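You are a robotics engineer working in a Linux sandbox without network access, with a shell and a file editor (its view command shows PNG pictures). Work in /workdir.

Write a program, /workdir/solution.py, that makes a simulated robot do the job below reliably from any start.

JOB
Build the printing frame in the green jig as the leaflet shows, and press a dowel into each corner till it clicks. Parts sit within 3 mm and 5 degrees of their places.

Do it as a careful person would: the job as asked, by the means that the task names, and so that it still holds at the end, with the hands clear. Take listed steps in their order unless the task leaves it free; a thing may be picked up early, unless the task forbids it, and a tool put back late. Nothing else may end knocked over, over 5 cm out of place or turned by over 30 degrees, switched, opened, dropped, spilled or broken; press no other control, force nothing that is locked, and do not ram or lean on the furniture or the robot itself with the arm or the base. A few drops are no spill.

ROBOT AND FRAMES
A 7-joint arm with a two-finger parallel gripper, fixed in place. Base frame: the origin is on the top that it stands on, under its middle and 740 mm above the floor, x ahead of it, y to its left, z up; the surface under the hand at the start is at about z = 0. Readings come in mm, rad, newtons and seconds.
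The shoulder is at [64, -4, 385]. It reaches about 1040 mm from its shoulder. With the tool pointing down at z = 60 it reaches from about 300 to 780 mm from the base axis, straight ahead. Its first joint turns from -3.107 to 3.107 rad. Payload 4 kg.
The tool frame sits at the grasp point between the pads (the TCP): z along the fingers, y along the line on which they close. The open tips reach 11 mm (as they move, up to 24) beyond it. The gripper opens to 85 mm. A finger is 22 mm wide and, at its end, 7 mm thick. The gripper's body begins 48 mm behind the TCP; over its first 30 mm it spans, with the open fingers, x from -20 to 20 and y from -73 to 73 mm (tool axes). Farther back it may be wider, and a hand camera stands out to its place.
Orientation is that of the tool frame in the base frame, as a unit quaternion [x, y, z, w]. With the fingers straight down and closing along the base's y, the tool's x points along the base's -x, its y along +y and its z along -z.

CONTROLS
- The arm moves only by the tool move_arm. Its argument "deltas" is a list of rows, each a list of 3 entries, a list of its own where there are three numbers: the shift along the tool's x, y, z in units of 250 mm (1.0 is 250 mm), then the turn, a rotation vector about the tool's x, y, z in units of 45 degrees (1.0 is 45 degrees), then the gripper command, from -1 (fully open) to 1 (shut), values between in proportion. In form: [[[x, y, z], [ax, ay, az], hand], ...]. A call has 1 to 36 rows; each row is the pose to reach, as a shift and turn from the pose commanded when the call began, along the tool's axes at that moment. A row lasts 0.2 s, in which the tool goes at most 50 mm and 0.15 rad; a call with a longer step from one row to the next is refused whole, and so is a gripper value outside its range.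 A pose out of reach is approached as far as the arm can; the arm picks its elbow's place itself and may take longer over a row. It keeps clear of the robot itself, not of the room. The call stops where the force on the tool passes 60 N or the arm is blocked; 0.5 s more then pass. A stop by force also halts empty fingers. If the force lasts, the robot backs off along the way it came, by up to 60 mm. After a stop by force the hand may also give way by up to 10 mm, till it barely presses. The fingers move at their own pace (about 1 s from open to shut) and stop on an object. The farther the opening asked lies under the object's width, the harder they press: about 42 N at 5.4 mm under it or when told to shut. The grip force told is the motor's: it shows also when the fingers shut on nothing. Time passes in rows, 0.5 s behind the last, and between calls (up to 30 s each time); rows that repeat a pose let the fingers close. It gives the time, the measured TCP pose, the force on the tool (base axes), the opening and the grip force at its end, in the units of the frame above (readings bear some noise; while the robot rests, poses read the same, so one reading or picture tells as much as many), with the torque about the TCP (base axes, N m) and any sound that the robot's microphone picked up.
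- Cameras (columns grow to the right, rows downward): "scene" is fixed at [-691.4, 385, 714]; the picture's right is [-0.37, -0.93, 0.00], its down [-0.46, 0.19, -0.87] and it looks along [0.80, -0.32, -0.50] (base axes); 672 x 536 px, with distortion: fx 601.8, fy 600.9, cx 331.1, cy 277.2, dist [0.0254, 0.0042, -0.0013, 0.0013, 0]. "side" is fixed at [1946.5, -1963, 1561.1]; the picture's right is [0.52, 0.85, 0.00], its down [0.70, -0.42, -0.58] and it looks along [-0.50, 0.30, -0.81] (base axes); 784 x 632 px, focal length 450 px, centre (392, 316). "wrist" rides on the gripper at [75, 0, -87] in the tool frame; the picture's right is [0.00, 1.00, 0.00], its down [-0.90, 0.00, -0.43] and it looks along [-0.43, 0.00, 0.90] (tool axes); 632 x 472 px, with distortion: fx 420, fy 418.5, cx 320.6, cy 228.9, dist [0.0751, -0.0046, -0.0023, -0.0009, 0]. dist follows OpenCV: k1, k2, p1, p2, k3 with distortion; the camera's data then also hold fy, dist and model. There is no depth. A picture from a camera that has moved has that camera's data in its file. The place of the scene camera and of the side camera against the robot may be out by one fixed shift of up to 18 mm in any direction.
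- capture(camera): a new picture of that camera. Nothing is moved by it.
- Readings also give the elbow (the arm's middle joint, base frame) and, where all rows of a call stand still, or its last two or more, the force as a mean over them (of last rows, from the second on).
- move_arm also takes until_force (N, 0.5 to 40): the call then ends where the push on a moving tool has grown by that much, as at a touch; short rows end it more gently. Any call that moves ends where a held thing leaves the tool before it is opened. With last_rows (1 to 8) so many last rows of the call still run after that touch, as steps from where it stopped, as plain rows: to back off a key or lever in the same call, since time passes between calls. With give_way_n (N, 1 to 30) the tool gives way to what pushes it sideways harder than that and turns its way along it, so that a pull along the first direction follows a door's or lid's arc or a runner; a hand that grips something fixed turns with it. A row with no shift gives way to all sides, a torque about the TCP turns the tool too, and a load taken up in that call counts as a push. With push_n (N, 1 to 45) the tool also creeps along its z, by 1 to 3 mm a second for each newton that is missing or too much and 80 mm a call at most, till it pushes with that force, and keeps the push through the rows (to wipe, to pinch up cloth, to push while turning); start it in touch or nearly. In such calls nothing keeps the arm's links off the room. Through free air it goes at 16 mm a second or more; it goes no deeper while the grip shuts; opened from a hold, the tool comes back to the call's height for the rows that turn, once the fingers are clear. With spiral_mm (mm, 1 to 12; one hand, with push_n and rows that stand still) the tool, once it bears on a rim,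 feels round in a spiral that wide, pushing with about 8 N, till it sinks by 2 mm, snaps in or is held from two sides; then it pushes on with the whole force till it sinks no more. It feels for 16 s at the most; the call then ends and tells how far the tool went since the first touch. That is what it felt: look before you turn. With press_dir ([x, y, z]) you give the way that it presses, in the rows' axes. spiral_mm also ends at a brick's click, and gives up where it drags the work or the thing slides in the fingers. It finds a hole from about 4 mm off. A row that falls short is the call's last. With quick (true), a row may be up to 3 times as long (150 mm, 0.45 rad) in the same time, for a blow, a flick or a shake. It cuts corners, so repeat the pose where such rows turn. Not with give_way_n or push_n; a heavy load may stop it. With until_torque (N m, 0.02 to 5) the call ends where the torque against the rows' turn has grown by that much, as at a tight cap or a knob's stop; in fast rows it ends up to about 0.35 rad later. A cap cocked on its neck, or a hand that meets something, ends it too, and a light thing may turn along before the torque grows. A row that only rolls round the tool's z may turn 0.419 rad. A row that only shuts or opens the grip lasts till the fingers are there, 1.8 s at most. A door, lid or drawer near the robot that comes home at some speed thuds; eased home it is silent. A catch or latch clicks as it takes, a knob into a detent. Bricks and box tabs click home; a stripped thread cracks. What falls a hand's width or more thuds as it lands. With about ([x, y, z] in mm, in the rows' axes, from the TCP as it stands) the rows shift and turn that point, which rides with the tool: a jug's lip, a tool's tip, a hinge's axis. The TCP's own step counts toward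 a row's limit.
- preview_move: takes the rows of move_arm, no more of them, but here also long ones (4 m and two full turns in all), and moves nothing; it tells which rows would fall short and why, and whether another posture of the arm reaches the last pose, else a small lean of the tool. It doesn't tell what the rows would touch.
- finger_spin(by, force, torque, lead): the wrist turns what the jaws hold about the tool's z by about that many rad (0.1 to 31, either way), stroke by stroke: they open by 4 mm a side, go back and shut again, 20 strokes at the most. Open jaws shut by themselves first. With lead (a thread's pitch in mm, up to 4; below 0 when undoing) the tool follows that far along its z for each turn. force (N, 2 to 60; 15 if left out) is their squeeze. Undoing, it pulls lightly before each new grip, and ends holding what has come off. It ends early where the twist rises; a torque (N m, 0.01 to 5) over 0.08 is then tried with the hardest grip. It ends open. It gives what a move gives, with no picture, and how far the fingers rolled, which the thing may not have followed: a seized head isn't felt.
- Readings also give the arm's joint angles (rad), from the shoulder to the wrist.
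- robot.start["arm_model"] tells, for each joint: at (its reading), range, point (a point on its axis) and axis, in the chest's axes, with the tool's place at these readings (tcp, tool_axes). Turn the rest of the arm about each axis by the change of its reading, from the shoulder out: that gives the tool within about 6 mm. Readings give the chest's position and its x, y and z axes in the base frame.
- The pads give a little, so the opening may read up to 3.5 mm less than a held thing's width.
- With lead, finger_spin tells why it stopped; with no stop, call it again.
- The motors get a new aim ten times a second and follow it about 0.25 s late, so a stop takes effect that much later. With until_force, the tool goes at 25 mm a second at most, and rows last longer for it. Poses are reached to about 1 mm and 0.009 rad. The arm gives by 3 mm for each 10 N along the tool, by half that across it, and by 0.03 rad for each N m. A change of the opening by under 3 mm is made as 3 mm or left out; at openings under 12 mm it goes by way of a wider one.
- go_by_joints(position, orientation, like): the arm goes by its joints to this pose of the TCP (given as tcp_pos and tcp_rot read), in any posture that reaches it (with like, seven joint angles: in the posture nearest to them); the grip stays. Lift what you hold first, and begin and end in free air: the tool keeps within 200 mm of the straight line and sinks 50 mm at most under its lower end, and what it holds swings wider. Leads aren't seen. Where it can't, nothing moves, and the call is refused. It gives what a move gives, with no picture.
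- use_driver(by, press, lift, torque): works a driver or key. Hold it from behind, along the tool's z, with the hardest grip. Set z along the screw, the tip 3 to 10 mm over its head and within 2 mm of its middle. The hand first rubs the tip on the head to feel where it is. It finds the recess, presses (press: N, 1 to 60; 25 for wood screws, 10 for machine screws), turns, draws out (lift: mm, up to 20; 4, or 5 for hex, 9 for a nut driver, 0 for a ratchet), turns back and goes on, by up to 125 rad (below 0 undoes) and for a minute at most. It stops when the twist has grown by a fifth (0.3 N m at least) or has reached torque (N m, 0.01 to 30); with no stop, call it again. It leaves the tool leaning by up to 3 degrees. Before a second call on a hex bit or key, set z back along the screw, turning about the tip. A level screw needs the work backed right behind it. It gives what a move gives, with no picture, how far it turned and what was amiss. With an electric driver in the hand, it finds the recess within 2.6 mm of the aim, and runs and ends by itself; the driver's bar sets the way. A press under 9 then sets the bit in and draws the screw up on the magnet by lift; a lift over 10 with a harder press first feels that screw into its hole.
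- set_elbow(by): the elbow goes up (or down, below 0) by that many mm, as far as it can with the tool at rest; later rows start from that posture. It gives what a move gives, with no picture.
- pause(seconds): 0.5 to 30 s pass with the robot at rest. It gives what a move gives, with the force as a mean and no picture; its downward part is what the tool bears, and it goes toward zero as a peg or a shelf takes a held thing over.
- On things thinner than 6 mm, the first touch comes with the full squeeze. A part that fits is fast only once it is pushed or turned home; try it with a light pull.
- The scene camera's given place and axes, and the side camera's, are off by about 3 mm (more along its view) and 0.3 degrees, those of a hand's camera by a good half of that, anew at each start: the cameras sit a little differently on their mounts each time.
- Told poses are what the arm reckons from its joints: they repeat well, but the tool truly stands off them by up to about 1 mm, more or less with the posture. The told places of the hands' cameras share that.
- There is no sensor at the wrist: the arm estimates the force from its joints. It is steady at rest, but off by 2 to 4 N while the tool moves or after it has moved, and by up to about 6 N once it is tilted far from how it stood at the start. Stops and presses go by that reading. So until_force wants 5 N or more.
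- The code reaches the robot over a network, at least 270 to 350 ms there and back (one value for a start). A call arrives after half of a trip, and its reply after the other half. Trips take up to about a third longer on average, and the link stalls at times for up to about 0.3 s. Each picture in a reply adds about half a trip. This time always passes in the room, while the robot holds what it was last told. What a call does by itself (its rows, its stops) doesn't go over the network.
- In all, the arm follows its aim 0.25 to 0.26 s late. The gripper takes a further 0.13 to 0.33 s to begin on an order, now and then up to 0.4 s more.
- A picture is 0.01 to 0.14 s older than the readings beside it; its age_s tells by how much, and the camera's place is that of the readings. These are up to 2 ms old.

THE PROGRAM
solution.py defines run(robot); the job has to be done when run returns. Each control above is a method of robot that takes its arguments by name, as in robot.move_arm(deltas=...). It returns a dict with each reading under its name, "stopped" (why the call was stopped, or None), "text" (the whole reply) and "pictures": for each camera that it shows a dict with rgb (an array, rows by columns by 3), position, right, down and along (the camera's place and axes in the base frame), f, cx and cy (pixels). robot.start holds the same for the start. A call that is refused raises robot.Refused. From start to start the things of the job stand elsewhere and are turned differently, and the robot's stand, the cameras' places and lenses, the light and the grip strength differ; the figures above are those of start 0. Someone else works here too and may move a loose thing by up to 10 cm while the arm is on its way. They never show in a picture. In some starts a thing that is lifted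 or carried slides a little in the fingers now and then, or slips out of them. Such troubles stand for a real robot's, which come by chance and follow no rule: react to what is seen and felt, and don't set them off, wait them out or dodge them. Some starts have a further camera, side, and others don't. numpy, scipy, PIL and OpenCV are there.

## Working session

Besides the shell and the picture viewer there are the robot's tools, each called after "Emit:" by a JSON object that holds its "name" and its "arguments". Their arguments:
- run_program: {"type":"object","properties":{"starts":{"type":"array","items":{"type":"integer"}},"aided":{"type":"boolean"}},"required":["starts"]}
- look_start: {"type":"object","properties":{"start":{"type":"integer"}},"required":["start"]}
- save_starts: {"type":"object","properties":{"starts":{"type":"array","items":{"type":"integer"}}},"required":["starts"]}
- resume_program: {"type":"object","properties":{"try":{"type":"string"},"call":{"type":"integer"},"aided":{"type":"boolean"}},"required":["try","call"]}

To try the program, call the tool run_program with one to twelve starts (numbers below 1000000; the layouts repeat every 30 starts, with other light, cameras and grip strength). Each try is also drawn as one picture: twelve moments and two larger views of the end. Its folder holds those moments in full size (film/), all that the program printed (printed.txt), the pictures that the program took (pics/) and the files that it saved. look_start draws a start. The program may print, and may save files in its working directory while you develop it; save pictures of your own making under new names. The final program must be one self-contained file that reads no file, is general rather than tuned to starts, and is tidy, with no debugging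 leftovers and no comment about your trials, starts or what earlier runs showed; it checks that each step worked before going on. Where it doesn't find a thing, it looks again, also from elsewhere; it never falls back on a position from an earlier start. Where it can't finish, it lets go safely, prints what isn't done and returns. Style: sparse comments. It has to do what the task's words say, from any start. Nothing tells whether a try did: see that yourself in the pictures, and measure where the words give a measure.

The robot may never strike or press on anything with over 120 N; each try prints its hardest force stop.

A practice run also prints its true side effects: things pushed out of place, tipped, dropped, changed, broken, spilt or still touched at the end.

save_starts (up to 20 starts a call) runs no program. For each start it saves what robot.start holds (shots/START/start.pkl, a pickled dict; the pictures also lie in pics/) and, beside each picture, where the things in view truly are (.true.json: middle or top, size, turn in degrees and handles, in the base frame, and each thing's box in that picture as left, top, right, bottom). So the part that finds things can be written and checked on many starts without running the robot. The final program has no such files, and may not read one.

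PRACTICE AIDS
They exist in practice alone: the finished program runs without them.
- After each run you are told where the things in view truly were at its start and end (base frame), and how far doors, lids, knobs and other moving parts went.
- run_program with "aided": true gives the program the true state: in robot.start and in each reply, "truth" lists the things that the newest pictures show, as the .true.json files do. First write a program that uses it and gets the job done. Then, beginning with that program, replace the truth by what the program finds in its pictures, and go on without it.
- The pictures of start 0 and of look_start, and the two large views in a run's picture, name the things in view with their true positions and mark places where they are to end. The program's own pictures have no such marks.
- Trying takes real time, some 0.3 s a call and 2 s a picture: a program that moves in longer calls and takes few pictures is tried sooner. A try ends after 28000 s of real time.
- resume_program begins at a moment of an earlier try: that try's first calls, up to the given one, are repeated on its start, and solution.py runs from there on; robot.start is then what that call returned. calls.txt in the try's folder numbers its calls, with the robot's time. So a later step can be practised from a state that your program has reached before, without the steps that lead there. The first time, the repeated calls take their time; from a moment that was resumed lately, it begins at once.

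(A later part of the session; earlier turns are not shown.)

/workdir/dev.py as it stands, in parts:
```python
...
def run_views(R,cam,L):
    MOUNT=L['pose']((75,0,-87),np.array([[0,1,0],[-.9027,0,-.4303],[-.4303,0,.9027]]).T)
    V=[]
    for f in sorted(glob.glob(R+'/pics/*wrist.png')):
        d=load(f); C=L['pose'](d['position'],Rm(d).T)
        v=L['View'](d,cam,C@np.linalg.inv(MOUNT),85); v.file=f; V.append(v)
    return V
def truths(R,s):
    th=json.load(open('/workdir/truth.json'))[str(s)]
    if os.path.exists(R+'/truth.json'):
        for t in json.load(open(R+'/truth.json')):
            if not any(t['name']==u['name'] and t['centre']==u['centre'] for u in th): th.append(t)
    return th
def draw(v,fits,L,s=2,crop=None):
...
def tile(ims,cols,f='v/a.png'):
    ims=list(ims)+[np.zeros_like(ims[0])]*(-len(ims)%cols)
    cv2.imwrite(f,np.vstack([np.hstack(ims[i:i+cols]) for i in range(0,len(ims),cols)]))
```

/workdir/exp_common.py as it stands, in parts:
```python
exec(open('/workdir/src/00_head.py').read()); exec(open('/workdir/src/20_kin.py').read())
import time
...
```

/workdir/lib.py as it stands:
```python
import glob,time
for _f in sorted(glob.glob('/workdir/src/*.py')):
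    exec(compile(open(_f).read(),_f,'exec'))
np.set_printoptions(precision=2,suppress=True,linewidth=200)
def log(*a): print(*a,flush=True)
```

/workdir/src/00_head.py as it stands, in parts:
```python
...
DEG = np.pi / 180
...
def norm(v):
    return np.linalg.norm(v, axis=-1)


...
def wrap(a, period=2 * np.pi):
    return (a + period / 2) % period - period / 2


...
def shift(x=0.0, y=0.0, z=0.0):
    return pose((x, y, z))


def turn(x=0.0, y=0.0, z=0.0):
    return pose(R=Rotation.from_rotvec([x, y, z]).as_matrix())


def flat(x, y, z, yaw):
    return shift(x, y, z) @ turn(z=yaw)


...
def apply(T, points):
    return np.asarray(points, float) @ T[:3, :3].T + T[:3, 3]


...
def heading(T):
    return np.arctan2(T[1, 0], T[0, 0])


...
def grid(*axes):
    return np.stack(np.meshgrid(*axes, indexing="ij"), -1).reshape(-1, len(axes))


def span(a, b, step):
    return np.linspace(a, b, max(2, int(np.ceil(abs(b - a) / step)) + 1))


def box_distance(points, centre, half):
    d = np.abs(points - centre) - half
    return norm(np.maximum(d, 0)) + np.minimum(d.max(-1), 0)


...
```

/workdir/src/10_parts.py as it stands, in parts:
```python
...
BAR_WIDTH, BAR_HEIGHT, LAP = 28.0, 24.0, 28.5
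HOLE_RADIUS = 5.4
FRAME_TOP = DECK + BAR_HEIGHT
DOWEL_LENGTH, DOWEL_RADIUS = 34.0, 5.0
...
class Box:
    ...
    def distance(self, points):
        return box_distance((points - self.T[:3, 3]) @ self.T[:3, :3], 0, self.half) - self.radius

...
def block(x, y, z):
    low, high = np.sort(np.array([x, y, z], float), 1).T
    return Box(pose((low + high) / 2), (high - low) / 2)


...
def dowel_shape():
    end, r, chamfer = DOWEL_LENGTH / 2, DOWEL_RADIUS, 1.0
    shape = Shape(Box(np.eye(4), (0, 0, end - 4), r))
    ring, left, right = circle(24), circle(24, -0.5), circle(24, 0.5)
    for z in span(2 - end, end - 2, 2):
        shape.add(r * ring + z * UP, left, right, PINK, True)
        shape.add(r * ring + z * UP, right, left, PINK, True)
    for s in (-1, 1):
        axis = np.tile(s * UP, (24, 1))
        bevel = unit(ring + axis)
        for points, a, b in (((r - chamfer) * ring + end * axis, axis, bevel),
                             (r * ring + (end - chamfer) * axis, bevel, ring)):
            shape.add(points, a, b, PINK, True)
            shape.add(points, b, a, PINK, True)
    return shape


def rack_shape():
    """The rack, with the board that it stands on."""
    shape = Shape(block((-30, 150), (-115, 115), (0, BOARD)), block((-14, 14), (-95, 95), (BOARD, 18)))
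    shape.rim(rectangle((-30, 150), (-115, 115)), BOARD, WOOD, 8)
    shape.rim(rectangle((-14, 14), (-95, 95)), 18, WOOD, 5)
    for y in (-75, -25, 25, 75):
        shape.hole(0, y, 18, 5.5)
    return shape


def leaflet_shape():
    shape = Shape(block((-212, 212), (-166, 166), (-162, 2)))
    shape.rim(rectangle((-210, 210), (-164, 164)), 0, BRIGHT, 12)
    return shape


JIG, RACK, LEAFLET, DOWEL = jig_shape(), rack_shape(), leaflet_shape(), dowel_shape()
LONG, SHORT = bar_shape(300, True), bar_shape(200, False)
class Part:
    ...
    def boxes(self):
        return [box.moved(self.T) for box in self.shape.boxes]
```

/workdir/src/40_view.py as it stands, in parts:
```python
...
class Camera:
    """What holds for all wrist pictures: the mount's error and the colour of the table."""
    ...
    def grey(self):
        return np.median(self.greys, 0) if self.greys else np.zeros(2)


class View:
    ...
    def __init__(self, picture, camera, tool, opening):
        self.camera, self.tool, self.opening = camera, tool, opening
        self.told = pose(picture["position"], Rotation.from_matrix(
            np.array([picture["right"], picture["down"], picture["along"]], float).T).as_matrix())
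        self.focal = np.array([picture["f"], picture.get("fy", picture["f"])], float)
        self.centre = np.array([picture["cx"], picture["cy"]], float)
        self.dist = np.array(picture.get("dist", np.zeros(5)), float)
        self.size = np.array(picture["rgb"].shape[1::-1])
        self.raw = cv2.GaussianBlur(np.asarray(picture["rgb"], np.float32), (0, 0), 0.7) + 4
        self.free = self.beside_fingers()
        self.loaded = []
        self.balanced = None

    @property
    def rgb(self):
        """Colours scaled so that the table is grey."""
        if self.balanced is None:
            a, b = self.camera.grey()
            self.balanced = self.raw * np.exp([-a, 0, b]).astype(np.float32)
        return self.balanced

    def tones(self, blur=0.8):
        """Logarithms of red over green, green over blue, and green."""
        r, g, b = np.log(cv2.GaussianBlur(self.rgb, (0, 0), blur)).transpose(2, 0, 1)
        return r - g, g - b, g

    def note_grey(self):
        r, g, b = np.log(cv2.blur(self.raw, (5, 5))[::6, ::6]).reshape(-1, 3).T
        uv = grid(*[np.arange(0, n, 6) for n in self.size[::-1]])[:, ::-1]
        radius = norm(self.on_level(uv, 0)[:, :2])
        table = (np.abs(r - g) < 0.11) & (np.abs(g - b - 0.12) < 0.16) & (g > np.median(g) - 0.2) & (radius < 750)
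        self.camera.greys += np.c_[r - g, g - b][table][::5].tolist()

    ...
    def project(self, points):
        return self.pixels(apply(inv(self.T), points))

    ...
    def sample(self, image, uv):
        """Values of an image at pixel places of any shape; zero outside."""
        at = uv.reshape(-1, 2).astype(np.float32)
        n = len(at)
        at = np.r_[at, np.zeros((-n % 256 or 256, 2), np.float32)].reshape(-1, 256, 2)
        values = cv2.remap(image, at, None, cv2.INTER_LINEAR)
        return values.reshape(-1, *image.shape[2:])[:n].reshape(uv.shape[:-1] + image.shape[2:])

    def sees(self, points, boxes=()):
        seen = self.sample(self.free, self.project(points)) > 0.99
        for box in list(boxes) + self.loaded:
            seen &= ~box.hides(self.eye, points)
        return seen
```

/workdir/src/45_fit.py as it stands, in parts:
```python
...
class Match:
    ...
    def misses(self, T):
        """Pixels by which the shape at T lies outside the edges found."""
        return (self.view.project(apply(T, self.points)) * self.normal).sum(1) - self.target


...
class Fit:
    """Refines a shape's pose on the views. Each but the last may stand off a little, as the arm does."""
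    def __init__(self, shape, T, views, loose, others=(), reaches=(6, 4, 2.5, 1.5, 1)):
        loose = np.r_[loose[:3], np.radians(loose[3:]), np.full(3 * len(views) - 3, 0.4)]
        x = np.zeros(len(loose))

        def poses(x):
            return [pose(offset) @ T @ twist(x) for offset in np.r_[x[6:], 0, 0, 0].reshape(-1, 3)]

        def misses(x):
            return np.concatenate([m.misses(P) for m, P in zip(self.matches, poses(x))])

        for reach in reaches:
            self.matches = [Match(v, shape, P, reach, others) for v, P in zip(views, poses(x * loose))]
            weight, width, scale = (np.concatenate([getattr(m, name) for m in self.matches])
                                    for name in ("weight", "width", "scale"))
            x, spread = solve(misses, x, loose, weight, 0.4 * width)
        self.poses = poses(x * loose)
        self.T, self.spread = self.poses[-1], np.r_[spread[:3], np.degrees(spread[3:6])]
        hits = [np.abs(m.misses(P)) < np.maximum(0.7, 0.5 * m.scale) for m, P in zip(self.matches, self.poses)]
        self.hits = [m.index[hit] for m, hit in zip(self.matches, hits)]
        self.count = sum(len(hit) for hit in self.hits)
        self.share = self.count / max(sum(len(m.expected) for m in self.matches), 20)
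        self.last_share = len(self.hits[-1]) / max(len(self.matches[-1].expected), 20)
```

View /workdir/v/a.png

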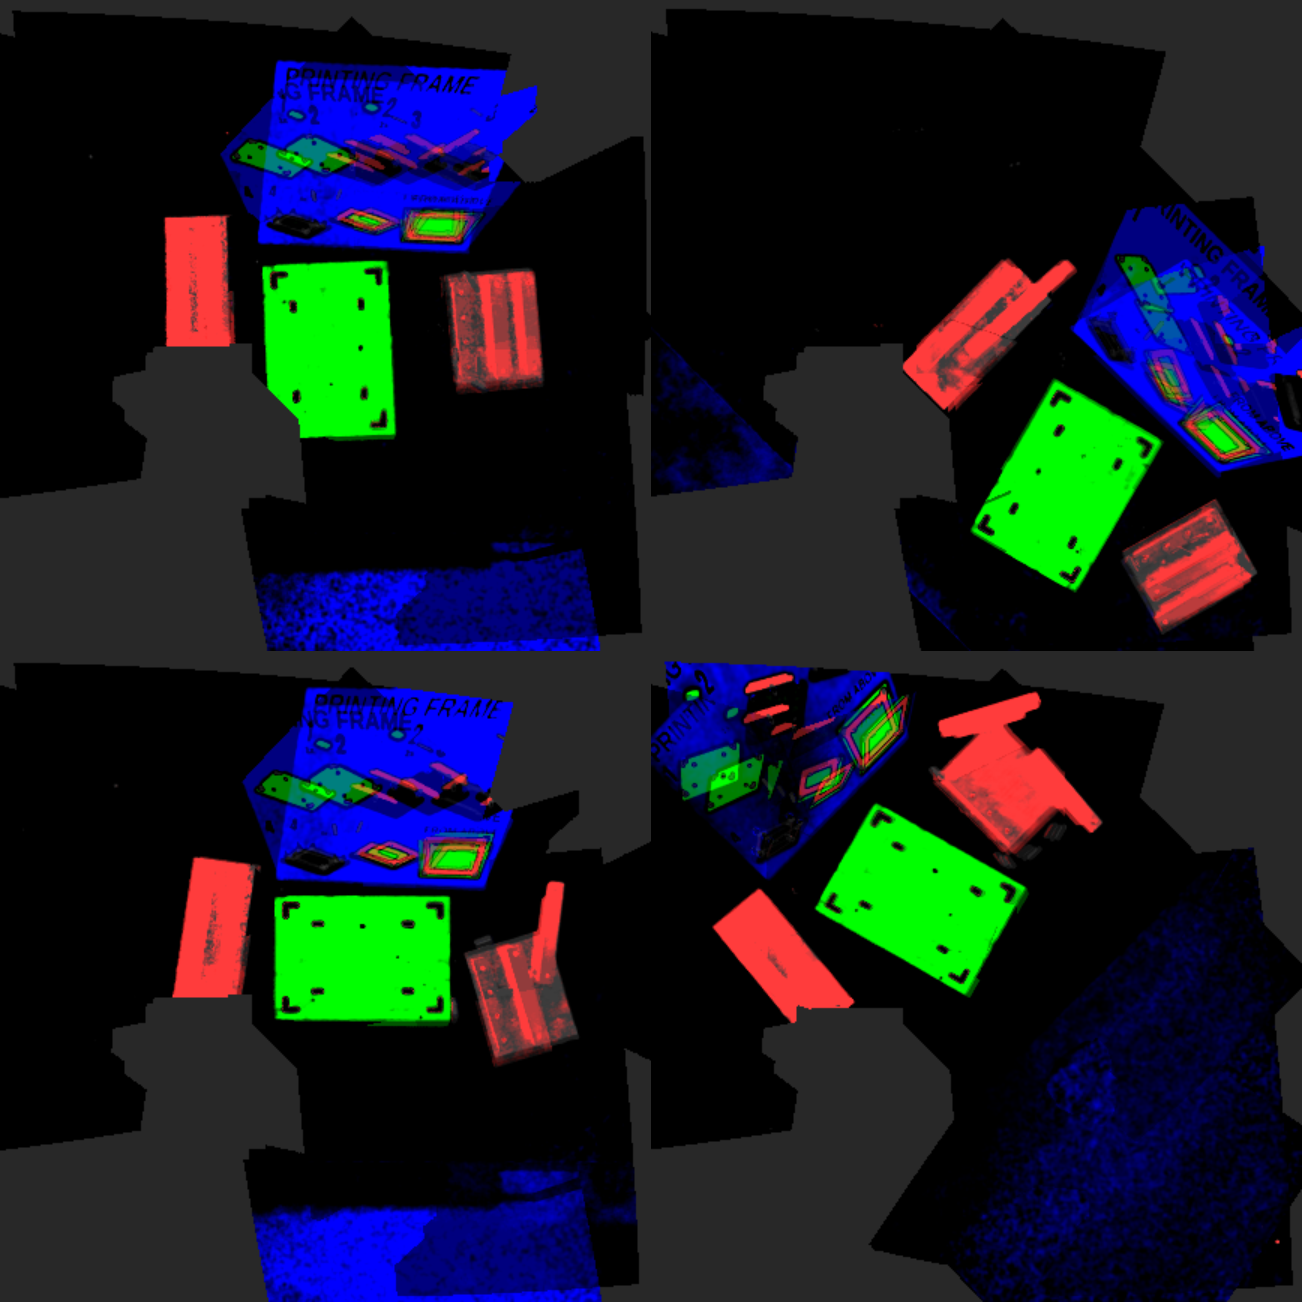

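```bash
cd /workdir; python3 - <<'E'
s=open('/workdir/src/40_view.py').read()
s=s.replace('''        return np.median(self.greys, 0) if self.greys else np.zeros(2)''','''        return np.median(self.greys, 0)''')
s=s.replace('''            a, b = self.camera.grey()
            self.balanced = self.raw * np.exp([-a, 0, b]).astype(np.float32)''','''            a, b, g = self.camera.grey()
            self.balanced = self.raw * (110 * np.exp([-a - g, -g, b - g])).astype(np.float32)''')
s=s.replace('"""Colours scaled so that the table is grey."""','"""Colours scaled so that the table is a middle grey."""')
s=s.replace('''        """Logarithms of red over green, green over blue, and green."""
        r, g, b = np.log(cv2.GaussianBlur(self.rgb, (0, 0), blur)).transpose(2, 0, 1)''','''        """Logarithms of red over green, green over blue, and green over the table's."""
        r, g, b = np.log(cv2.GaussianBlur(self.rgb, (0, 0), blur) / 110).transpose(2, 0, 1)''')
s=s.replace('np.c_[r - g, g - b][table]','np.c_[r - g, g - b, g][table]')
open('/workdir/src/40_view.py','w').write(s)
s=open('/workdir/src/00_head.py').read()
s=s.replace('''def box_distance''','''def ramp(x, zero, one):
    return np.clip((x - zero) / (one - zero), 0, 1)


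def box_distance''')
open('/workdir/src/00_head.py','w').write(s)
E
cat > src/50_find.py <<'E'

# ---------------------------------------------------------------- finding things

def greenness(view):
    return ramp(view.tones()[0], -0.12, -0.22)


def woodness(view):
    a, b, _ = view.tones()
    return ramp(a, 0.08, 0.13) * ramp(a, 0.55, 0.45) * ramp(b, 0.04, 0.1)


def pinkness(view):
    a, b, g = view.tones(1.0)
    return ramp(a, 0.23, 0.29) * ramp(a - 0.6 * b, 0.07, 0.11) * ramp(a, 0.55, 0.45) * ramp(g, -1.5, -1.1)


def paperness(view):
    a, b, g = view.tones(2.0)
    paper = ramp(a - b, 0.015, 0.045) * ramp(a, 0.1, 0.07) * ramp(g, -0.35, -0.1)
    plain = ramp(np.abs(a), 0.1, 0.06) * (1 - paper)
    return paper - 0.7 * plain


def paleness(view):
    return np.log(np.maximum(view.rgb @ np.float32(PALE), 5) / 88)


class Chart:
    """A level grid on which views are laid over each other, to search them for a pattern."""

    def __init__(self, views, centre, half, step, boxes):
        self.views, self.step, self.boxes = views, step, boxes
        ticks = np.arange(-half, half + step, step)
        self.xy = (grid(ticks, ticks) + centre[:2]).reshape(len(ticks), len(ticks), 2)

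    def layers(self, z, images):
        """Each view's image at the height z, and where the view sees that."""
        points = np.dstack([self.xy, np.full(self.xy.shape[:2], z)])
        return [(view.sample(image, view.project(points)), view.sees(points, self.boxes))
                for view, image in zip(self.views, images)]

    @staticmethod
    def mean(layers):
        return sum(values * seen for values, seen in layers) / np.maximum(sum(seen for _, seen in layers), 1)

    def slopes(self, layers):
        """Gradients along x and y, at most 1 long."""
        slopes = []
        for values, seen in layers:
            slope = np.array(np.gradient(cv2.GaussianBlur(values, (0, 0), 2.0 / self.step), self.step))
            slopes.append((slope / np.maximum(np.hypot(*slope), 0.05), ndimage.binary_erosion(seen, iterations=2)))
        return self.mean(slopes)

    def search(self, layers, pattern, radius, yaws, count=1, apart=20):
        """Best places as (score, x, y, yaw); pattern(u, v, yaw) weighs each layer in the thing's frame."""
        ticks = np.arange(-np.ceil(radius / self.step), np.ceil(radius / self.step) + 1) * self.step
        x, y = np.meshgrid(ticks, ticks, indexing="ij")
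        layers = [np.float32(layer) for layer in layers]
        best, turned = np.full(self.xy.shape[:2], -np.inf), np.zeros(self.xy.shape[:2])
        for yaw in yaws:
            c, s = np.cos(yaw), np.sin(yaw)
            score = sum(cv2.filter2D(layer, -1, np.float32(kernel), borderType=cv2.BORDER_CONSTANT)
                        for layer, kernel in zip(layers, pattern(c * x + s * y, c * y - s * x, yaw)))
            turned[score > best] = yaw
            best = np.maximum(best, score)
        peaks = np.argwhere((best == ndimage.maximum_filter(best, int(apart / self.step) | 1)) & (best > 0))
        found = [(best[i, j], *self.xy[i, j], turned[i, j]) for i, j in peaks]
        return sorted(found, reverse=True)[:count]


def patch(u, v, half_u, half_v, soft=3.0):
    return ramp(np.abs(u), half_u + soft / 2, half_u - soft / 2) * ramp(np.abs(v), half_v + soft / 2, half_v - soft / 2)


def share(weights):
    return weights / weights.sum()


def turns(end, step):
    return np.arange(0, end, step) * DEG


def best_fit(shape, guesses, views, loose, boxes, **options):
    fits = [Fit(shape, T, views, loose, boxes, **options) for T in guesses]
    return max(fits, key=lambda fit: fit.count, default=None)


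def find_leaflet(views, centre, half):
    chart = Chart(views, centre, half, 8.0, STAND)
    images, levels = [paperness(view) for view in views], (0, 30, 80, 130, 180, 230, 265)

    def pattern(u, v, yaw):
        for z in levels:
            across = v - (z - 132) / np.tan(LEAFLET_SLOPE)
            if z in (0, 265):
                yield share(patch(u, across, 200, 20, 8) * np.sign(across * (130 - z)).clip(0)) * 0.7 \
                    - share(patch(u, across, 200, 28, 8) * np.sign(across * (z - 130)).clip(0)) * 0.7
            else:
                yield share(patch(u, across, 210, 6, 8)) - 0.4 * share(patch(np.abs(u) - 235, across, 20, 6, 8))

    layers = [chart.mean(chart.layers(z, images)) for z in levels]
    for score, x, y, yaw in chart.search(layers, pattern, 300, turns(360, 5)):
        if score > 1.5:
            T = flat(x, y, 132, yaw)
            fit = Fit(LEAFLET, T @ turn(x=LEAFLET_SLOPE), views, (15, 10, 10, 0.3, 2, 2), STAND, (18, 12, 8, 4, 2))
            log("leaflet", score, fit.share)
            return Part(LEAFLET, fit.T)
    return None


def find_jig(views, centre, half, boxes):
    chart = Chart(views, centre, half, 5.0, boxes)
    green = chart.mean(chart.layers(DECK, [2 * greenness(view) - 1 for view in views]))

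    def pattern(u, v, yaw):
        inside = patch(u, v, 175, 125, 5)
        rim = inside - patch(u, v, 157, 107, 5)
        return [share(rim) + 0.5 * share(patch(u, v, 110, 60, 5)) - share(patch(u, v, 193, 143, 5) - inside)]

    guesses = [flat(x, y, 0, yaw) for score, x, y, yaw in chart.search([green], pattern, 245, turns(180, 3)) if score > 1]
    return best_fit(JIG, guesses, views, (8, 8, 1, 0.1, 0.1, 3), boxes, reaches=(10, 6, 4, 2.5, 1.5, 1))


def darkness(values, step):
    """How much darker than its surroundings a spot of a hole's size is."""
    size = int(17 / step) | 1
    closed = cv2.morphologyEx(values, cv2.MORPH_CLOSE, np.ones((size, size), np.uint8))
    return ramp(closed - values, 0.2, 0.8)


def find_rack(views, centre, half, boxes):
    chart = Chart(views, centre, half, 4.0, boxes)
    wood = chart.mean(chart.layers(BOARD, [2 * woodness(view) - 1 for view in views]))
    holes = chart.mean([(darkness(values, chart.step), seen)
                        for values, seen in chart.layers(18, [paleness(view) for view in views])])

    def pattern(u, v, yaw):
        inside = patch(u, v, 90, 115, 4)
        spots = sum(np.exp(-((u + 60) ** 2 + (v - y) ** 2) / 32) for y in (-75, -25, 25, 75))
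        return (share(inside) - share(patch(u, v, 106, 131, 4) - inside),
                1.5 * (share(spots) - share(patch(u + 60, v, 10, 95))))

    guesses = [flat(x, y, 0, yaw) @ shift(-60)
               for score, x, y, yaw in chart.search([wood, holes], pattern, 175, turns(360, 4), 3) if score > 1]
    return best_fit(RACK, guesses, views, (8, 8, 0.7, 0.1, 0.1, 3), boxes, reaches=(8, 5, 3, 2, 1))


def bar_guesses(shape, views, centre, half, boxes, level=28.0, count=6):
    chart = Chart(views, centre, half, 3.0, boxes)
    pale = chart.layers(level, [paleness(view) for view in views])
    wood = chart.mean(chart.layers(level, [2 * woodness(view) - 1 for view in views]))
    seen = np.max([seen for _, seen in pale], 0)
    holes = chart.mean([(darkness(values, chart.step), seen) for values, seen in pale])
    end = shape.length / 2

    def pattern(u, v, yaw):
        sides = share(patch(u, np.abs(v) - BAR_WIDTH / 2, end, 1.5))
        ends = share(patch(np.abs(u) - end, v, 1.5, 11))
        du, dv = -0.25 * ends * np.sign(u), -sides * np.sign(v)
        inside = share(patch(u, v, end, 10))
        spots = share(np.exp(-((np.abs(u) - shape.hole_at) ** 2 + v ** 2) / 30))
        return (np.cos(yaw) * du - np.sin(yaw) * dv, np.sin(yaw) * du + np.cos(yaw) * dv,
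                0.6 * inside, 0.4 * spots - 1.5 * inside, -0.8 * inside)

    found = chart.search([*chart.slopes(pale), wood, holes, seen], pattern, end + 6, turns(180, 2), count, 24)
    log("bar guesses", np.array(found))
    return [flat(x, y, level - BAR_HEIGHT / 2, yaw) for score, x, y, yaw in found if score > 0.1]


BAR_LOOSE = (8, 6, 8, 8, 4, 3)


def find_bars(shape, views, centre, half, boxes, taken=()):
    """Fits of the bars of one kind that lie clear of the parts already taken, best first."""
    fits = [Fit(shape, T, views, BAR_LOOSE, boxes, (8, 6, 4, 2.5, 1.5, 1))
            for T in bar_guesses(shape, views, centre, half, boxes)]
    bars, taken = [], [box for part in taken for box in part.boxes]
    for fit in sorted(fits, key=lambda fit: -fit.share):
        core = apply(fit.T, grid(span(-0.4, 0.4, 0.1) * shape.length, [0], [-4, 4]))
        inside = np.mean(np.min([box.distance(core) for box in taken] + [np.ones(len(core))], 0) < 0)
        log("  bar", fit.T[:3, 3], fit.share, fit.count, inside)
        if fit.share > 0.5 and inside < 0.15:
            bars.append(fit)
            taken += Part(shape, fit.T).boxes
    return bars

E
cat > t1.py <<'E'
exec(open('lib.py').read()); exec(open('dev.py').read())
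import sys
verbose=len(sys.argv)==2
if not verbose: log=lambda *a:None
def err(T,th,name,per=180):
    c=[t for t in th if t['name']==name]
    if not c: return 'no truth'
    t=min(c,key=lambda t:norm(np.array(t['centre'][:2])-T[:2,3]))
    return '(%.0f %.0f %.0f %.1f)'%(*(T[:3,3]-t['centre']),wrap(heading(T)/DEG-t['yaw'],per))
for s in map(int,sys.argv[1:]):
    R=f'runs/009_start{s}'; cam=Camera(); V=run_views(R,cam,globals())[:6]; th=truths(R,s)
    for v in V: v.note_grey()
    c=np.array([250,250]); t=[time.time()]
    lf=find_leaflet(V,c,700); t.append(time.time()); B=STAND+lf.boxes
    jf=find_jig(V,c,650,B); t.append(time.time())
    rf=find_rack(V,c,650,B); t.append(time.time())
    L=find_bars(LONG,V,c,650,B,[Part(RACK,rf.T)]); t.append(time.time())
    S=find_bars(SHORT,V,c,650,B,[Part(RACK,rf.T)]+[Part(LONG,f.T) for f in L]); t.append(time.time())
    print(s,'leaf',err(lf.T,th,'frame leaflet',360),'jig',err(jf.T,th,'frame jig'),'%.2f'%jf.share,'rack',err(rf.T@shift(60),th,'dowel board'),'%.2f'%rf.share,np.diff(t))
    print('   L',[err(f.T,th,'long frame bar')+'%.2f'%f.share for f in L],'S',[err(f.T,th,'short frame bar')+'%.2f'%f.share for f in S])
E
python3 t1.py 0
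```

```text
leaflet 5.446206569671631 0.0
bar guesses [[  0.8  -40.   311.     1.57]
 [  0.78  26.   314.     1.61]
 [  0.62 -40.   284.     1.57]
 [  0.61  26.   287.     1.57]
 [  0.42  23.   377.     1.61]
 [  0.4  -40.   374.     1.57]]
  bar [-39.23 311.07  28.5 ] 0.9886685552407932 349 0.0
  bar [ 26.08 313.02  23.94] 0.8976982097186701 351 0.0
  bar [-38.59 284.42  29.63] 0.7692307692307693 250 0.9444444444444444
  bar [ 26.49 286.34  23.91] 0.7008310249307479 253 0.9444444444444444
  bar [-40.41 378.55  29.08] 0.5146443514644351 246 0.7222222222222222
  bar [ 24.81 378.63  23.28] 0.46715328467153283 256 0.7222222222222222
bar guesses [[  1.13 659.   254.     1.68]
 [  1.12 596.   248.     1.68]
 [  0.93 -40.   362.     1.61]
 [  0.93  26.   362.     1.61]
 [  0.91 -40.   332.     1.61]
 [  0.87  26.   332.     1.61]]
  bar [657.45 253.18  19.19] 0.9577777777777777 431 0.0
  bar [595.61 248.01  19.37] 0.9384615384615385 427 0.0
  bar [-39.56 331.52  33.17] 0.7647058823529411 260 1.0
  bar [-40.48 358.6   27.22] 0.7205882352941176 245 0.9444444444444444
  bar [ 25.52 330.58  24.34] 0.6382428940568475 247 1.0
  bar [ 25.15 360.58  23.27] 0.6112531969309463 239 0.9444444444444444
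0 leaf (11 66 -1 177.0) jig (-1 0 -16 0.2) 0.93 rack (-6 -1 -8 -0.1) 0.63 [ 5.14  1.71  5.94 14.73 17.46]
   L ['(-0 -4 10 0.1)0.99', '(-1 -3 6 0.2)0.90'] S ['(-1 0 1 -0.0)0.96', '(-0 1 1 0.0)0.94']
```

```bash
cd /workdir; python3 - <<'E'
s=open('/workdir/src/50_find.py').read()
s=s.replace('''    def __init__(self, views, centre, half, step, boxes):
        self.views, self.step, self.boxes = views, step, boxes
        ticks = np.arange(-half, half + step, step)
        self.xy = (grid(ticks, ticks) + centre[:2]).reshape(len(ticks), len(ticks), 2)
''','''    def __init__(self, views, area, step, boxes):
        self.views, self.step, self.boxes = views, step, boxes
        x, y = (np.arange(low, high + step, step) for low, high in np.transpose(area))
        self.xy = grid(x, y).reshape(len(x), len(y), 2)
''')
a=s.index('def find_leaflet'); 
s=s[:a]+'''def around(centre, half):
    return np.array([centre[:2]]) + [[-half], [half]]


WORKSPACE = np.array([(-520, -620), (1000, 1000)])


def blots(views, area, z, image, boxes, least):
    """Areas round the blots of one material that cover at least so many square mm."""
    chart = Chart(views, area, 6.0, boxes)
    mask = chart.mean(chart.layers(z, [image(view) for view in views])) > 0.45
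    labels, _ = ndimage.label(ndimage.binary_closing(mask, iterations=2))
    cells = [chart.xy[labels == k] for k in 1 + np.flatnonzero(np.bincount(labels.ravel())[1:] * 36 > least)]
    return [np.array([xy.min(0) - 25, xy.max(0) + 25]) for xy in cells]


def find_leaflet(views):
    images, levels = [paperness(view) for view in views], (0, 30, 80, 130, 180, 230, 265)

    def pattern(u, v, yaw):
        for z in levels:
            across = v - (z - 132) / np.tan(LEAFLET_SLOPE)
            if z in (0, 265):
                inward = across * (130 - z) > 0
                yield share(patch(u, across, 200, 16, 8) * inward) - share(patch(u, across, 200, 24, 8) * ~inward)
            else:
                yield share(patch(u, across, 210, 6, 8)) - 0.6 * share(patch(np.abs(u) - 230, across, 16, 6, 8))

    chart = Chart(views, WORKSPACE, 10.0, STAND)
    layers = [chart.mean(chart.layers(z, images)) for z in levels]
    found = [place for start in turns(360, 60)
             for place in chart.search(layers, pattern, 280, start + turns(60, 6), 2, 60)]
    found = sorted((place for place in found if place[0] > 2 and (flat(0, 0, 0, -place[3]) @ shift(*place[1:3]))[1, 3] > 200), reverse=True)
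    log("leaflet", np.array(found[:3]))
    guesses = [flat(x, y, 132, yaw) @ turn(x=LEAFLET_SLOPE) for _, x, y, yaw in found[:2]]
    return best_fit(LEAFLET, guesses, views, (15, 10, 10, 0.3, 2, 2), STAND, reaches=(18, 12, 8, 4, 2))


def find_jig(views, area, boxes):
    def pattern(u, v, yaw):
        inside = patch(u, v, 175, 125, 5)
        rim = inside - patch(u, v, 157, 107, 5)
        return [share(rim) + 0.5 * share(patch(u, v, 110, 60, 5)) - share(patch(u, v, 193, 143, 5) - inside)]

    guesses = []
    for part in blots(views, area, DECK, greenness, boxes, 15000):
        chart = Chart(views, part + [[-60], [60]], 5.0, boxes)
        green = chart.mean(chart.layers(DECK, [2 * greenness(view) - 1 for view in views]))
        guesses += [flat(x, y, 0, yaw) for score, x, y, yaw in chart.search([green], pattern, 245, turns(180, 3))
                    if score > 1]
    return best_fit(JIG, guesses, views, (8, 8, 1, 0.1, 0.1, 3), boxes, reaches=(10, 6, 4, 2.5, 1.5, 1))


def darkness(values, step):
    """How much darker than its surroundings a spot of a hole's size is."""
    size = int(17 / step) | 1
    closed = cv2.morphologyEx(values, cv2.MORPH_CLOSE, np.ones((size, size), np.uint8))
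    return ramp(closed - values, 0.2, 0.8)


def find_rack(views, area, boxes):
    def pattern(u, v, yaw):
        inside = patch(u, v, 90, 115, 4)
        spots = sum(np.exp(-((u + 60) ** 2 + (v - y) ** 2) / 32) for y in (-75, -25, 25, 75))
        return (share(inside) - share(patch(u, v, 106, 131, 4) - inside),
                1.5 * (share(spots) - share(patch(u + 60, v, 10, 95))))

    guesses = []
    for part in blots(views, area, BOARD, woodness, boxes, 15000):
        chart = Chart(views, part, 4.0, boxes)
        wood = chart.mean(chart.layers(BOARD, [2 * woodness(view) - 1 for view in views]))
        holes = chart.mean([(darkness(values, chart.step), seen)
                            for values, seen in chart.layers(18, [paleness(view) for view in views])])
        found = chart.search([wood, holes], pattern, 175, turns(360, 4), 2)
        log("rack", np.array(found))
        guesses += [flat(x, y, 0, yaw) @ shift(-60) for score, x, y, yaw in found if score > 1]
    return best_fit(RACK, guesses, views, (8, 8, 0.7, 0.1, 0.1, 3), boxes, reaches=(8, 5, 3, 2, 1))


def bar_places(shape, views, area, boxes, level):
    chart = Chart(views, area, 3.0, boxes)
    pale = chart.layers(level, [paleness(view) for view in views])
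    wood = chart.mean(chart.layers(level, [2 * woodness(view) - 1 for view in views]))
    seen = np.max([seen for _, seen in pale], 0)
    holes = chart.mean([(darkness(values, chart.step), seen) for values, seen in pale])
    end = shape.length / 2

    def pattern(u, v, yaw):
        sides = share(patch(u, np.abs(v) - BAR_WIDTH / 2, end, 1.5))
        ends = share(patch(np.abs(u) - end, v, 1.5, 11))
        du, dv = -0.25 * ends * np.sign(u), -sides * np.sign(v)
        inside = share(patch(u, v, end, 10))
        spots = share(np.exp(-((np.abs(u) - shape.hole_at) ** 2 + v ** 2) / 30))
        return (np.cos(yaw) * du - np.sin(yaw) * dv, np.sin(yaw) * du + np.cos(yaw) * dv,
                0.6 * inside, 0.4 * spots - 1.5 * inside, -0.8 * inside)

    return chart.search([*chart.slopes(pale), wood, holes, seen], pattern, end + 6, turns(180, 2), 6, 24)


BAR_LOOSE = (8, 6, 4, 8, 3, 3)


def find_bars(shape, views, area, boxes, taken=(), level=30.0):
    """Fits of the bars of one kind that lie clear of the parts already taken, best first."""
    places = [place for part in blots(views, area, level, woodness, boxes, 2500)
              for place in bar_places(shape, views, part, boxes, level) if place[0] > 0.1]
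    fits = [Fit(shape, flat(x, y, level - BAR_HEIGHT / 2, yaw), views, BAR_LOOSE, boxes, (8, 6, 4, 2.5, 1.5, 1))
            for _, x, y, yaw in places]
    bars, taken = [], [box for part in taken for box in part.boxes]
    for fit in sorted(fits, key=lambda fit: -fit.share):
        core = apply(fit.T, grid(span(-0.4, 0.4, 0.1) * shape.length, [0], [-4, 4]))
        inside = np.mean(np.min([box.distance(core) for box in taken] + [np.ones(len(core))], 0) < 0)
        log("  bar", fit.T[:3, 3], fit.share, fit.count, inside)
        if fit.share > 0.5 and inside < 0.15:
            bars.append(fit)
            taken += Part(shape, fit.T).boxes
    return bars

'''
s=s.replace('def greenness(view)','@kept\ndef greenness(view)').replace('def woodness','@kept\ndef woodness').replace('def pinkness','@kept\ndef pinkness').replace('def paleness','@kept\ndef paleness')
s=s.replace('''@kept
def greenness''','''def kept(work):
    """Works an image out once for each view."""
    def image(view):
        if work not in view.images:
            view.images[work] = work(view)
        return view.images[work]
    return image


@kept
def greenness''')
open('/workdir/src/50_find.py','w').write(s)
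s=open('/workdir/src/40_view.py').read()
s=s.replace("        self.balanced = None\n","        self.balanced, self.images = None, {}\n")
open('/workdir/src/40_view.py','w').write(s)
s=open('t1.py').read()
s=s.replace("find_leaflet(V,c,700)","find_leaflet(V)").replace("lf.boxes","Part(LEAFLET,lf.T).boxes").replace("V,c,650","V,WORKSPACE").replace("'frame leaflet',360),","'frame leaflet',360),'%.2f'%lf.share,")
open('t1.py','w').write(s)
E
python3 t1.py 0 1 2 3 4 5 6 7 8 9
```

```text
0 leaf (-1 -8 -1 -4.0) 0.00 jig (-1 0 -16 0.2) 0.94 rack (-6 -1 -8 -0.0) 0.64 [3.63 1.07 2.71 6.49 5.93]
   L ['(-0 -4 10 0.1)0.99', '(-1 -3 6 0.2)0.90'] S ['(-1 -1 2 -0.0)0.93', '(-1 0 2 -0.0)0.93']
1 leaf (-11 -8 -1 -4.0) 0.00 jig (-1 2 -19 0.0) 0.97 rack (-3 5 -12 -0.5) 0.63 [3.16 1.15 1.93 7.57 4.6 ]
   L ['(-3 1 -1 -0.6)0.98', '(-2 0 -2 0.4)0.98', '(413 -545 1 -9.6)0.61', '(401 -488 -0 -11.1)0.61'] S ['(-32 72 3 -0.4)0.58']
2 leaf (-5 -8 -1 -1.0) 0.00 jig (-2 -3 -18 0.0) 0.91 rack (-8 0 -10 0.4) 0.75 [2.51 0.89 1.81 4.53 3.78]
   L ['(2 -3 8 0.4)0.86', '(1 -3 7 0.5)0.85', '(392 -387 3 -7.9)0.58', '(447 -409 6 0.1)0.54'] S []
3 leaf (-6 -12 -1 4.0) 0.00 jig (-4 -1 -20 -0.4) 0.90 rack (-9 -2 -12 -0.1) 0.63 [3.02 0.86 1.85 4.91 5.17]
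   L ['(-1 -6 8 0.2)0.94', '(-0 -6 9 0.2)0.90'] S ['(-3 -2 -1 -0.1)0.87', '(-4 -1 -5 -0.4)0.77']
4 leaf (5 -1 -1 2.0) 0.00 jig (-0 -2 -18 -0.0) 0.91 rack (-6 -4 -9 -0.5) 0.72 [2.76 0.93 2.23 6.82 7.12]
   L ['(-0 -4 4 -0.3)0.97', '(1 -4 4 -0.3)0.90', '(642 32 0 0.9)0.66'] S ['(-1 -2 0 -0.7)0.95']
5 leaf (-7 -3 -1 1.0) 0.00 jig (-2 2 -19 -0.1) 0.94 rack (-7 8 -12 -0.5) 0.69 [3.04 2.27 3.02 4.09 6.12]
   L ['(-2 1 1 0.2)0.87', '(-3 3 0 0.2)0.81', '(438 -414 -6 -0.3)0.66', '(322 -437 -6 -0.4)0.56'] S []
6 leaf (0 -1 -1 -1.0) 0.00 jig (-0 1 -16 0.2) 0.94 rack (-6 2 -8 0.4) 0.69 [4.27 1.78 3.29 4.41 4.95]
   L ['(-1 1 1 0.6)0.96', '(-1 1 2 -0.2)0.94', '(522 17 2 4.4)0.53'] S ['(-1 3 1 0.4)0.99']
7 leaf (4 -3 -1 -3.0) 0.00 jig (-0 -1 -19 0.4) 0.96 rack (-6 -5 -10 0.2) 0.73 [3.01 0.9  1.76 5.85 5.28]
   L ['(1 -2 -1 0.4)0.99', '(438 495 3 66.9)0.68', '(2 -2 0 0.6)0.59', '(508 369 -1 2.1)0.51'] S []
8 leaf no truth 0.00 jig (1 0 -17 0.1) 0.97 rack (-4 0 -10 0.1) 0.68 [2.12 0.92 1.46 4.76 7.53]
   L ['(0 -1 0 0.0)0.97', '(0 1 0 0.1)0.93', '(593 -163 1 -1.3)0.57'] S ['(2 0 -1 0.3)0.92']
9 leaf (0 -8 -1 -1.0) 0.00 jig (-0 1 -20 0.1) 0.97 rack (-3 5 -11 -0.1) 0.71 [2.16 1.   2.84 6.46 5.26]
   L ['(-0 0 -3 0.4)1.00', '(-0 1 -3 0.4)1.00', '(386 -523 3 6.1)0.56', '(420 -412 4 5.9)0.55'] S []
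```

```bash
cd /workdir; python3 - <<'E'
s=open('/workdir/src/10_parts.py').read()
s=s.replace("block((-212, 212), (-166, 166), (-162, 2))","block((-210, 210), (-164, 164), (-162, 0))")
open('/workdir/src/10_parts.py','w').write(s)
E
cat >> dev.py <<'E'
def edge_table(shape,items,L,reach=3,sym=(0,0)):
    """items: (view,T); prints how far the found edge lies outside the model edge, mm"""
    G={}
    for v,T in items:
        m=L['Match'](v,shape,T,reach,L['STAND']); r=-m.misses(T)
        e=shape.edges[m.index]; k=((v.project(L['apply'](T,e[:,0]+e[:,3]))-v.project(L['apply'](T,e[:,0])))*m.normal).sum(1)
        for (p,t,f,fl,sg),x in zip(e,r/k):
            p=p.copy(); fl=fl.copy()
            for i in (0,1):
                if sym[i] and p[i]<0: p[i]*=-1; fl[i]*=-1
            ax=np.abs(fl).argmax()
            hole=tuple(sg)==tuple(L['PALE']) and any(np.hypot(*(p[:2]-h))<6 for h in getattr(shape,'holes_',[]))
            key=('hole',round(p[2]),'%s%s'%('+-'[int(fl[ax]<0)],'xy'[ax]),0) if hole else ('edge',round(p[2]),'%s%s'%('+-'[int(fl[ax]<0)],'xy'[ax]),round(p[ax],1))
            G.setdefault(key,[]).append(x)
    for k in sorted(G): print(k,len(G[k]),np.percentile(G[k],[25,50,75]))
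E
cat > t2.py <<'E'
exec(open('lib.py').read()); exec(open('dev.py').read()); log=lambda *a:None
it=[];it2=[]
RACK.holes_=[(0,y) for y in (-75,-25,25,75)];SHORT.holes_=[(86,0)]
for s in range(10):
    R=f'runs/009_start{s}'; cam=Camera(); V=run_views(R,cam,globals()); th=truths(R,s)
    for v in V: v.note_grey()
    b=[t for t in th if t['name']=='dowel board'][0]
    f=find_rack(V[6:],around(b['centre'],200),STAND)
    S=[Fit(SHORT,flat(*t['centre'],t['yaw']*DEG),V[-1:],(5,5,5,1,1,2)) for t in th if t['name']=='short frame bar' and t['tilt']==0]
    it2+=[(V[-1],x.T) for x in S if x.share>.7]
    f=Fit(RACK,f.T,V[-1:],(3,3,3,.1,.1,1)); it.append((V[-1],f.T))
edge_table(RACK,it,globals(),9,(0,1)); edge_table(SHORT,it2,globals(),2,(1,1))
E
python3 t2.py
```

```text
('edge', 6, '+x', np.float64(150.0)) 221 [4.35 4.74 4.97]
('edge', 6, '+y', np.float64(115.0)) 383 [-0.22 -0.11  0.01]
('edge', 6, '-x', np.float64(-30.0)) 299 [-5.06 -4.86 -4.62]
('edge', 18, '+x', np.float64(14.0)) 388 [0.   0.19 0.4 ]
('edge', 18, '+y', np.float64(95.0)) 113 [-0.04  0.08  0.23]
('edge', 18, '-x', np.float64(-14.0)) 390 [0.   0.17 0.34]
('hole', 18, '+x', 0) 200 [-0.03  0.04  0.14]
('hole', 18, '+y', 0) 200 [0.08 0.16 0.27]
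('hole', 18, '-x', 0) 200 [-0.02  0.16  0.26]
('hole', 18, '-y', 0) 200 [-0.05  0.04  0.14]
('edge', 12, '+x', np.float64(100.0)) 281 [-0.08 -0.03  0.03]
('edge', 12, '+y', np.float64(14.0)) 2002 [-0.02  0.03  0.09]
('hole', 12, '+x', 0) 174 [0.37 0.47 0.67]
('hole', 12, '-x', 0) 175 [0.23 0.4  0.6 ]
('hole', 12, '-y', 0) 349 [0.26 0.43 0.61]
```

```bash
cd /workdir; python3 - <<'E'
s=open('/workdir/src/10_parts.py').read()
s=s.replace("(-30, 150)","(-25, 155)").replace("HOLE_RADIUS = 5.4","HOLE_RADIUS = 5.1")
open('/workdir/src/10_parts.py','w').write(s)

s=open('/workdir/src/50_find.py').read()
s=s.replace("(u + 60)","(u + 65)").replace("u + 60, v","u + 65, v").replace("shift(-60)","shift(-65)")
a=s.index('def find_bars')
s=s[:a]+'''def overlap(shape, T, boxes):
    """The share of a bar's or dowel's core that lies inside the boxes."""
    core = span(-0.4, 0.4, 0.1)[:, None] * shape.length
    core = apply(T, core * UP if shape is DOWEL else np.r_[core * (1, 0, 0) + 4 * UP, core * (1, 0, 0) - 4 * UP])
    return np.mean(np.min([box.distance(core) for box in boxes] + [np.ones(len(core))], 0) < 0)


def sift(fits, least, taken):
    """The good fits as parts, best first, without those that overlap a better one or the boxes taken."""
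    parts, taken = [], list(taken)
    for fit in sorted(fits, key=lambda fit: -fit.share):
        log("  sift", fit.shape.length, fit.T[:3, 3], fit.share, fit.count, overlap(fit.shape, fit.T, taken))
        if fit.share > least and overlap(fit.shape, fit.T, taken) < 0.15:
            parts.append(Part(fit.shape, fit.T))
            taken += parts[-1].boxes
    return parts


def find_bars(shapes, views, area, boxes, taken, level=30.0):
    fits = []
    for part in blots(views, area, level, woodness, boxes, 2500):
        for shape in shapes:
            fits += [Fit(shape, flat(x, y, level - BAR_HEIGHT / 2, yaw), views, BAR_LOOSE, boxes, (8, 6, 4, 2.5, 1.5, 1))
                     for score, x, y, yaw in bar_places(shape, views, part, boxes, level) if score > 0.2]
    return sift(fits, 0.55, taken)

'''
open('/workdir/src/50_find.py','w').write(s)
s=open('/workdir/src/45_fit.py').read()
s=s.replace("        loose = np.r_[loose[:3]","        self.shape = shape\n        loose = np.r_[loose[:3]")
open('/workdir/src/45_fit.py','w').write(s)
s=open('/workdir/src/10_parts.py').read()
s=s.replace("    ring, left, right =","    shape.length = DOWEL_LENGTH\n    ring, left, right =")
open('/workdir/src/10_parts.py','w').write(s)
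s=open('t1.py').read()
a=s.index("    L=find_bars"); 
s=s[:a]+'''    P=find_bars((LONG,SHORT),V,WORKSPACE,B,Part(RACK,rf.T).boxes); t.append(time.time())
    print(s,'leaf',err(lf.T,th,'frame leaflet',360),'%.2f'%lf.share,'jig',err(jf.T,th,'frame jig'),'%.2f'%jf.share,'rack',err(rf.T@shift(65),th,'dowel board'),'%.2f'%rf.share,np.diff(t))
    print('   L',[err(f.T,th,'long frame bar') for f in P if f.shape is LONG],'S',[err(f.T,th,'short frame bar') for f in P if f.shape is SHORT])
'''
open('t1.py','w').write(s)
E
(python3 t1.py 0 1 2 3 4 > o1.txt &  python3 t1.py 5 6 7 8 9 > o2.txt; wait); cat o1.txt o2.txt
```

```text
0 leaf (-0 -5 18 -0.5) 0.80 jig (-1 0 -16 0.2) 0.94 rack (-1 -0 -8 -0.0) 0.76 [ 6.98  2.65  3.95 13.42]
   L ['(-0 -4 10 0.1)', '(-1 -3 6 0.2)'] S ['(-1 0 2 -0.0)', '(-1 -1 2 -0.0)']
1 leaf (-5 -4 15 0.2) 0.64 jig (-1 2 -19 0.0) 0.97 rack (-0 1 -12 -0.4) 0.75 [ 3.43  2.17  6.11 18.61]
   L ['(-2 0 -2 0.4)', '(-3 1 -1 -0.6)'] S ['(-2 0 -3 -0.3)', '(-1 1 -3 0.4)', '(-32 72 2 -0.4)']
2 leaf (1 -6 11 -0.6) 0.42 jig (-2 -3 -18 0.0) 0.91 rack (-5 -3 -10 0.4) 0.85 [ 4.73  2.82  4.48 20.28]
   L ['(2 -3 7 0.4)', '(1 -3 7 0.5)'] S ['(-5 -3 -1 0.1)', '(-5 -3 -0 0.4)']
3 leaf (-2 -7 14 0.3) 0.78 jig (-4 -1 -20 -0.4) 0.90 rack (-4 -2 -12 -0.1) 0.82 [ 3.82  1.82  2.21 15.92]
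   L ['(-1 -6 8 0.2)', '(-0 -6 9 0.2)'] S ['(-3 -2 -2 -0.1)', '(-4 -1 -4 -0.5)']
4 leaf (1 -6 12 0.3) 0.83 jig (-0 -2 -18 -0.0) 0.91 rack (-1 -2 -9 -0.5) 0.87 [ 4.44  2.21  2.76 17.22]
   L ['(-0 -4 4 -0.3)', '(1 -5 4 -0.3)'] S ['(-1 -2 0 -0.6)', '(-0 -3 -0 -0.1)']
5 leaf (-2 -4 12 0.1) 0.59 jig (-2 2 -19 -0.1) 0.94 rack (-4 4 -12 -0.5) 0.74 [ 4.42  2.78  5.18 16.75]
   L ['(-2 1 0 0.2)', '(-3 3 0 0.2)'] S ['(-2 3 -7 -0.4)', '(-2 4 -5 -0.2)']
6 leaf (-1 -1 13 0.6) 0.82 jig (-0 1 -16 0.2) 0.94 rack (-1 2 -8 0.4) 0.78 [ 5.53  1.42  4.28 18.28]
   L ['(-1 1 1 0.6)', '(-1 1 1 -0.2)'] S ['(-1 2 1 0.3)', '(-1 3 1 0.4)']
7 leaf (0 -3 10 0.5) 0.82 jig (-0 -1 -19 0.4) 0.96 rack (-3 -1 -10 0.2) 0.80 [ 4.28  1.33  1.94 16.47]
   L ['(1 -2 -1 0.4)'] S ['(-4 -1 -0 0.1)', '(-4 -0 -2 0.4)', '(-380 -496 7 -64.1)']
8 leaf no truth 0.65 jig (1 0 -17 0.1) 0.97 rack (0 -0 -9 0.0) 0.81 [ 3.87  1.53  3.64 19.71]
   L ['(0 -1 0 0.0)', '(0 1 0 0.1)'] S ['(2 0 -1 0.3)', '(1 0 -0 -0.1)']
9 leaf (-6 -5 11 0.2) 0.69 jig (-0 1 -20 0.1) 0.97 rack (1 2 -11 -0.1) 0.77 [ 4.28  2.25  4.15 14.53]
   L ['(-0 1 -3 0.4)', '(-0 0 -3 0.4)'] S ['(-0 1 -1 -0.0)', '(-1 1 -3 -0.1)']
```

```bash
cd /workdir; cat > t2.py <<'E'
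exec(open('lib.py').read()); exec(open('dev.py').read())
ims=[]
for s,c in ((7,(-130,270)),(1,(600,-240))):
    R=f'runs/009_start{s}'; cam=Camera(); V=run_views(R,cam,globals())[:6]; th=truths(R,s)
    for v in V: v.note_grey()
    P=find_bars((LONG,SHORT),V,around(c,200),STAND,[])
    F=[(p.shape,Fit(p.shape,p.T,V,BAR_LOOSE,STAND,(1,))) for p in P]
    n=[sum(len(f.matches[i].expected) for _,f in F) for i in range(6)]
    ims+=[draw(V[i],F,globals(),2,600) for i in np.argsort(n)[::-1][:3]]
tile(ims,3)
E
python3 t2.py | grep -v '0\.[0-4][0-9]* [0-9]* [01]'
```

```text
  sift 300 [-163.51  247.4    17.4 ] 0.996268656716418 267 0.0
  sift 300 [-88.51 266.11  53.32] 0.8076923076923077 273 0.0
  sift 200 [-177.75  264.11   16.27] 0.7672413793103449 178 1.0
  sift 300 [-145.68  226.49   18.55] 0.7616822429906542 163 0.9444444444444444
  sift 200 [-197.52  284.03    7.44] 0.6370106761565836 179 0.5
  sift 300 [-112.49  289.32   18.47] 0.6041189931350115 264 0.0
  sift 200 [ 685.11 -238.5    15.07] 1.0 403 0.0
  sift 200 [ 700.92 -296.72   15.38] 0.9974874371859297 397 0.0
  sift 200 [ 714.78 -286.96   17.26] 0.736986301369863 269 0.8888888888888888
  sift 300 [ 742.07 -269.3    18.84] 0.6113636363636363 269 0.6111111111111112
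  sift 300 [ 729.88 -211.58   17.59] 0.6070686070686071 292 0.6111111111111112
  sift 200 [ 654.9  -167.27   20.59] 0.5809128630705395 280 0.0
  sift 200 [ 639.86 -174.71   22.91] 0.5772357723577236 284 0.8888888888888888
  sift 300 [ 758.28 -259.93   18.25] 0.5721271393643031 234 0.6111111111111112
  sift 300 [ 643.13 -260.9    17.33] 0.5449640287769785 303 0.5555555555555556
```

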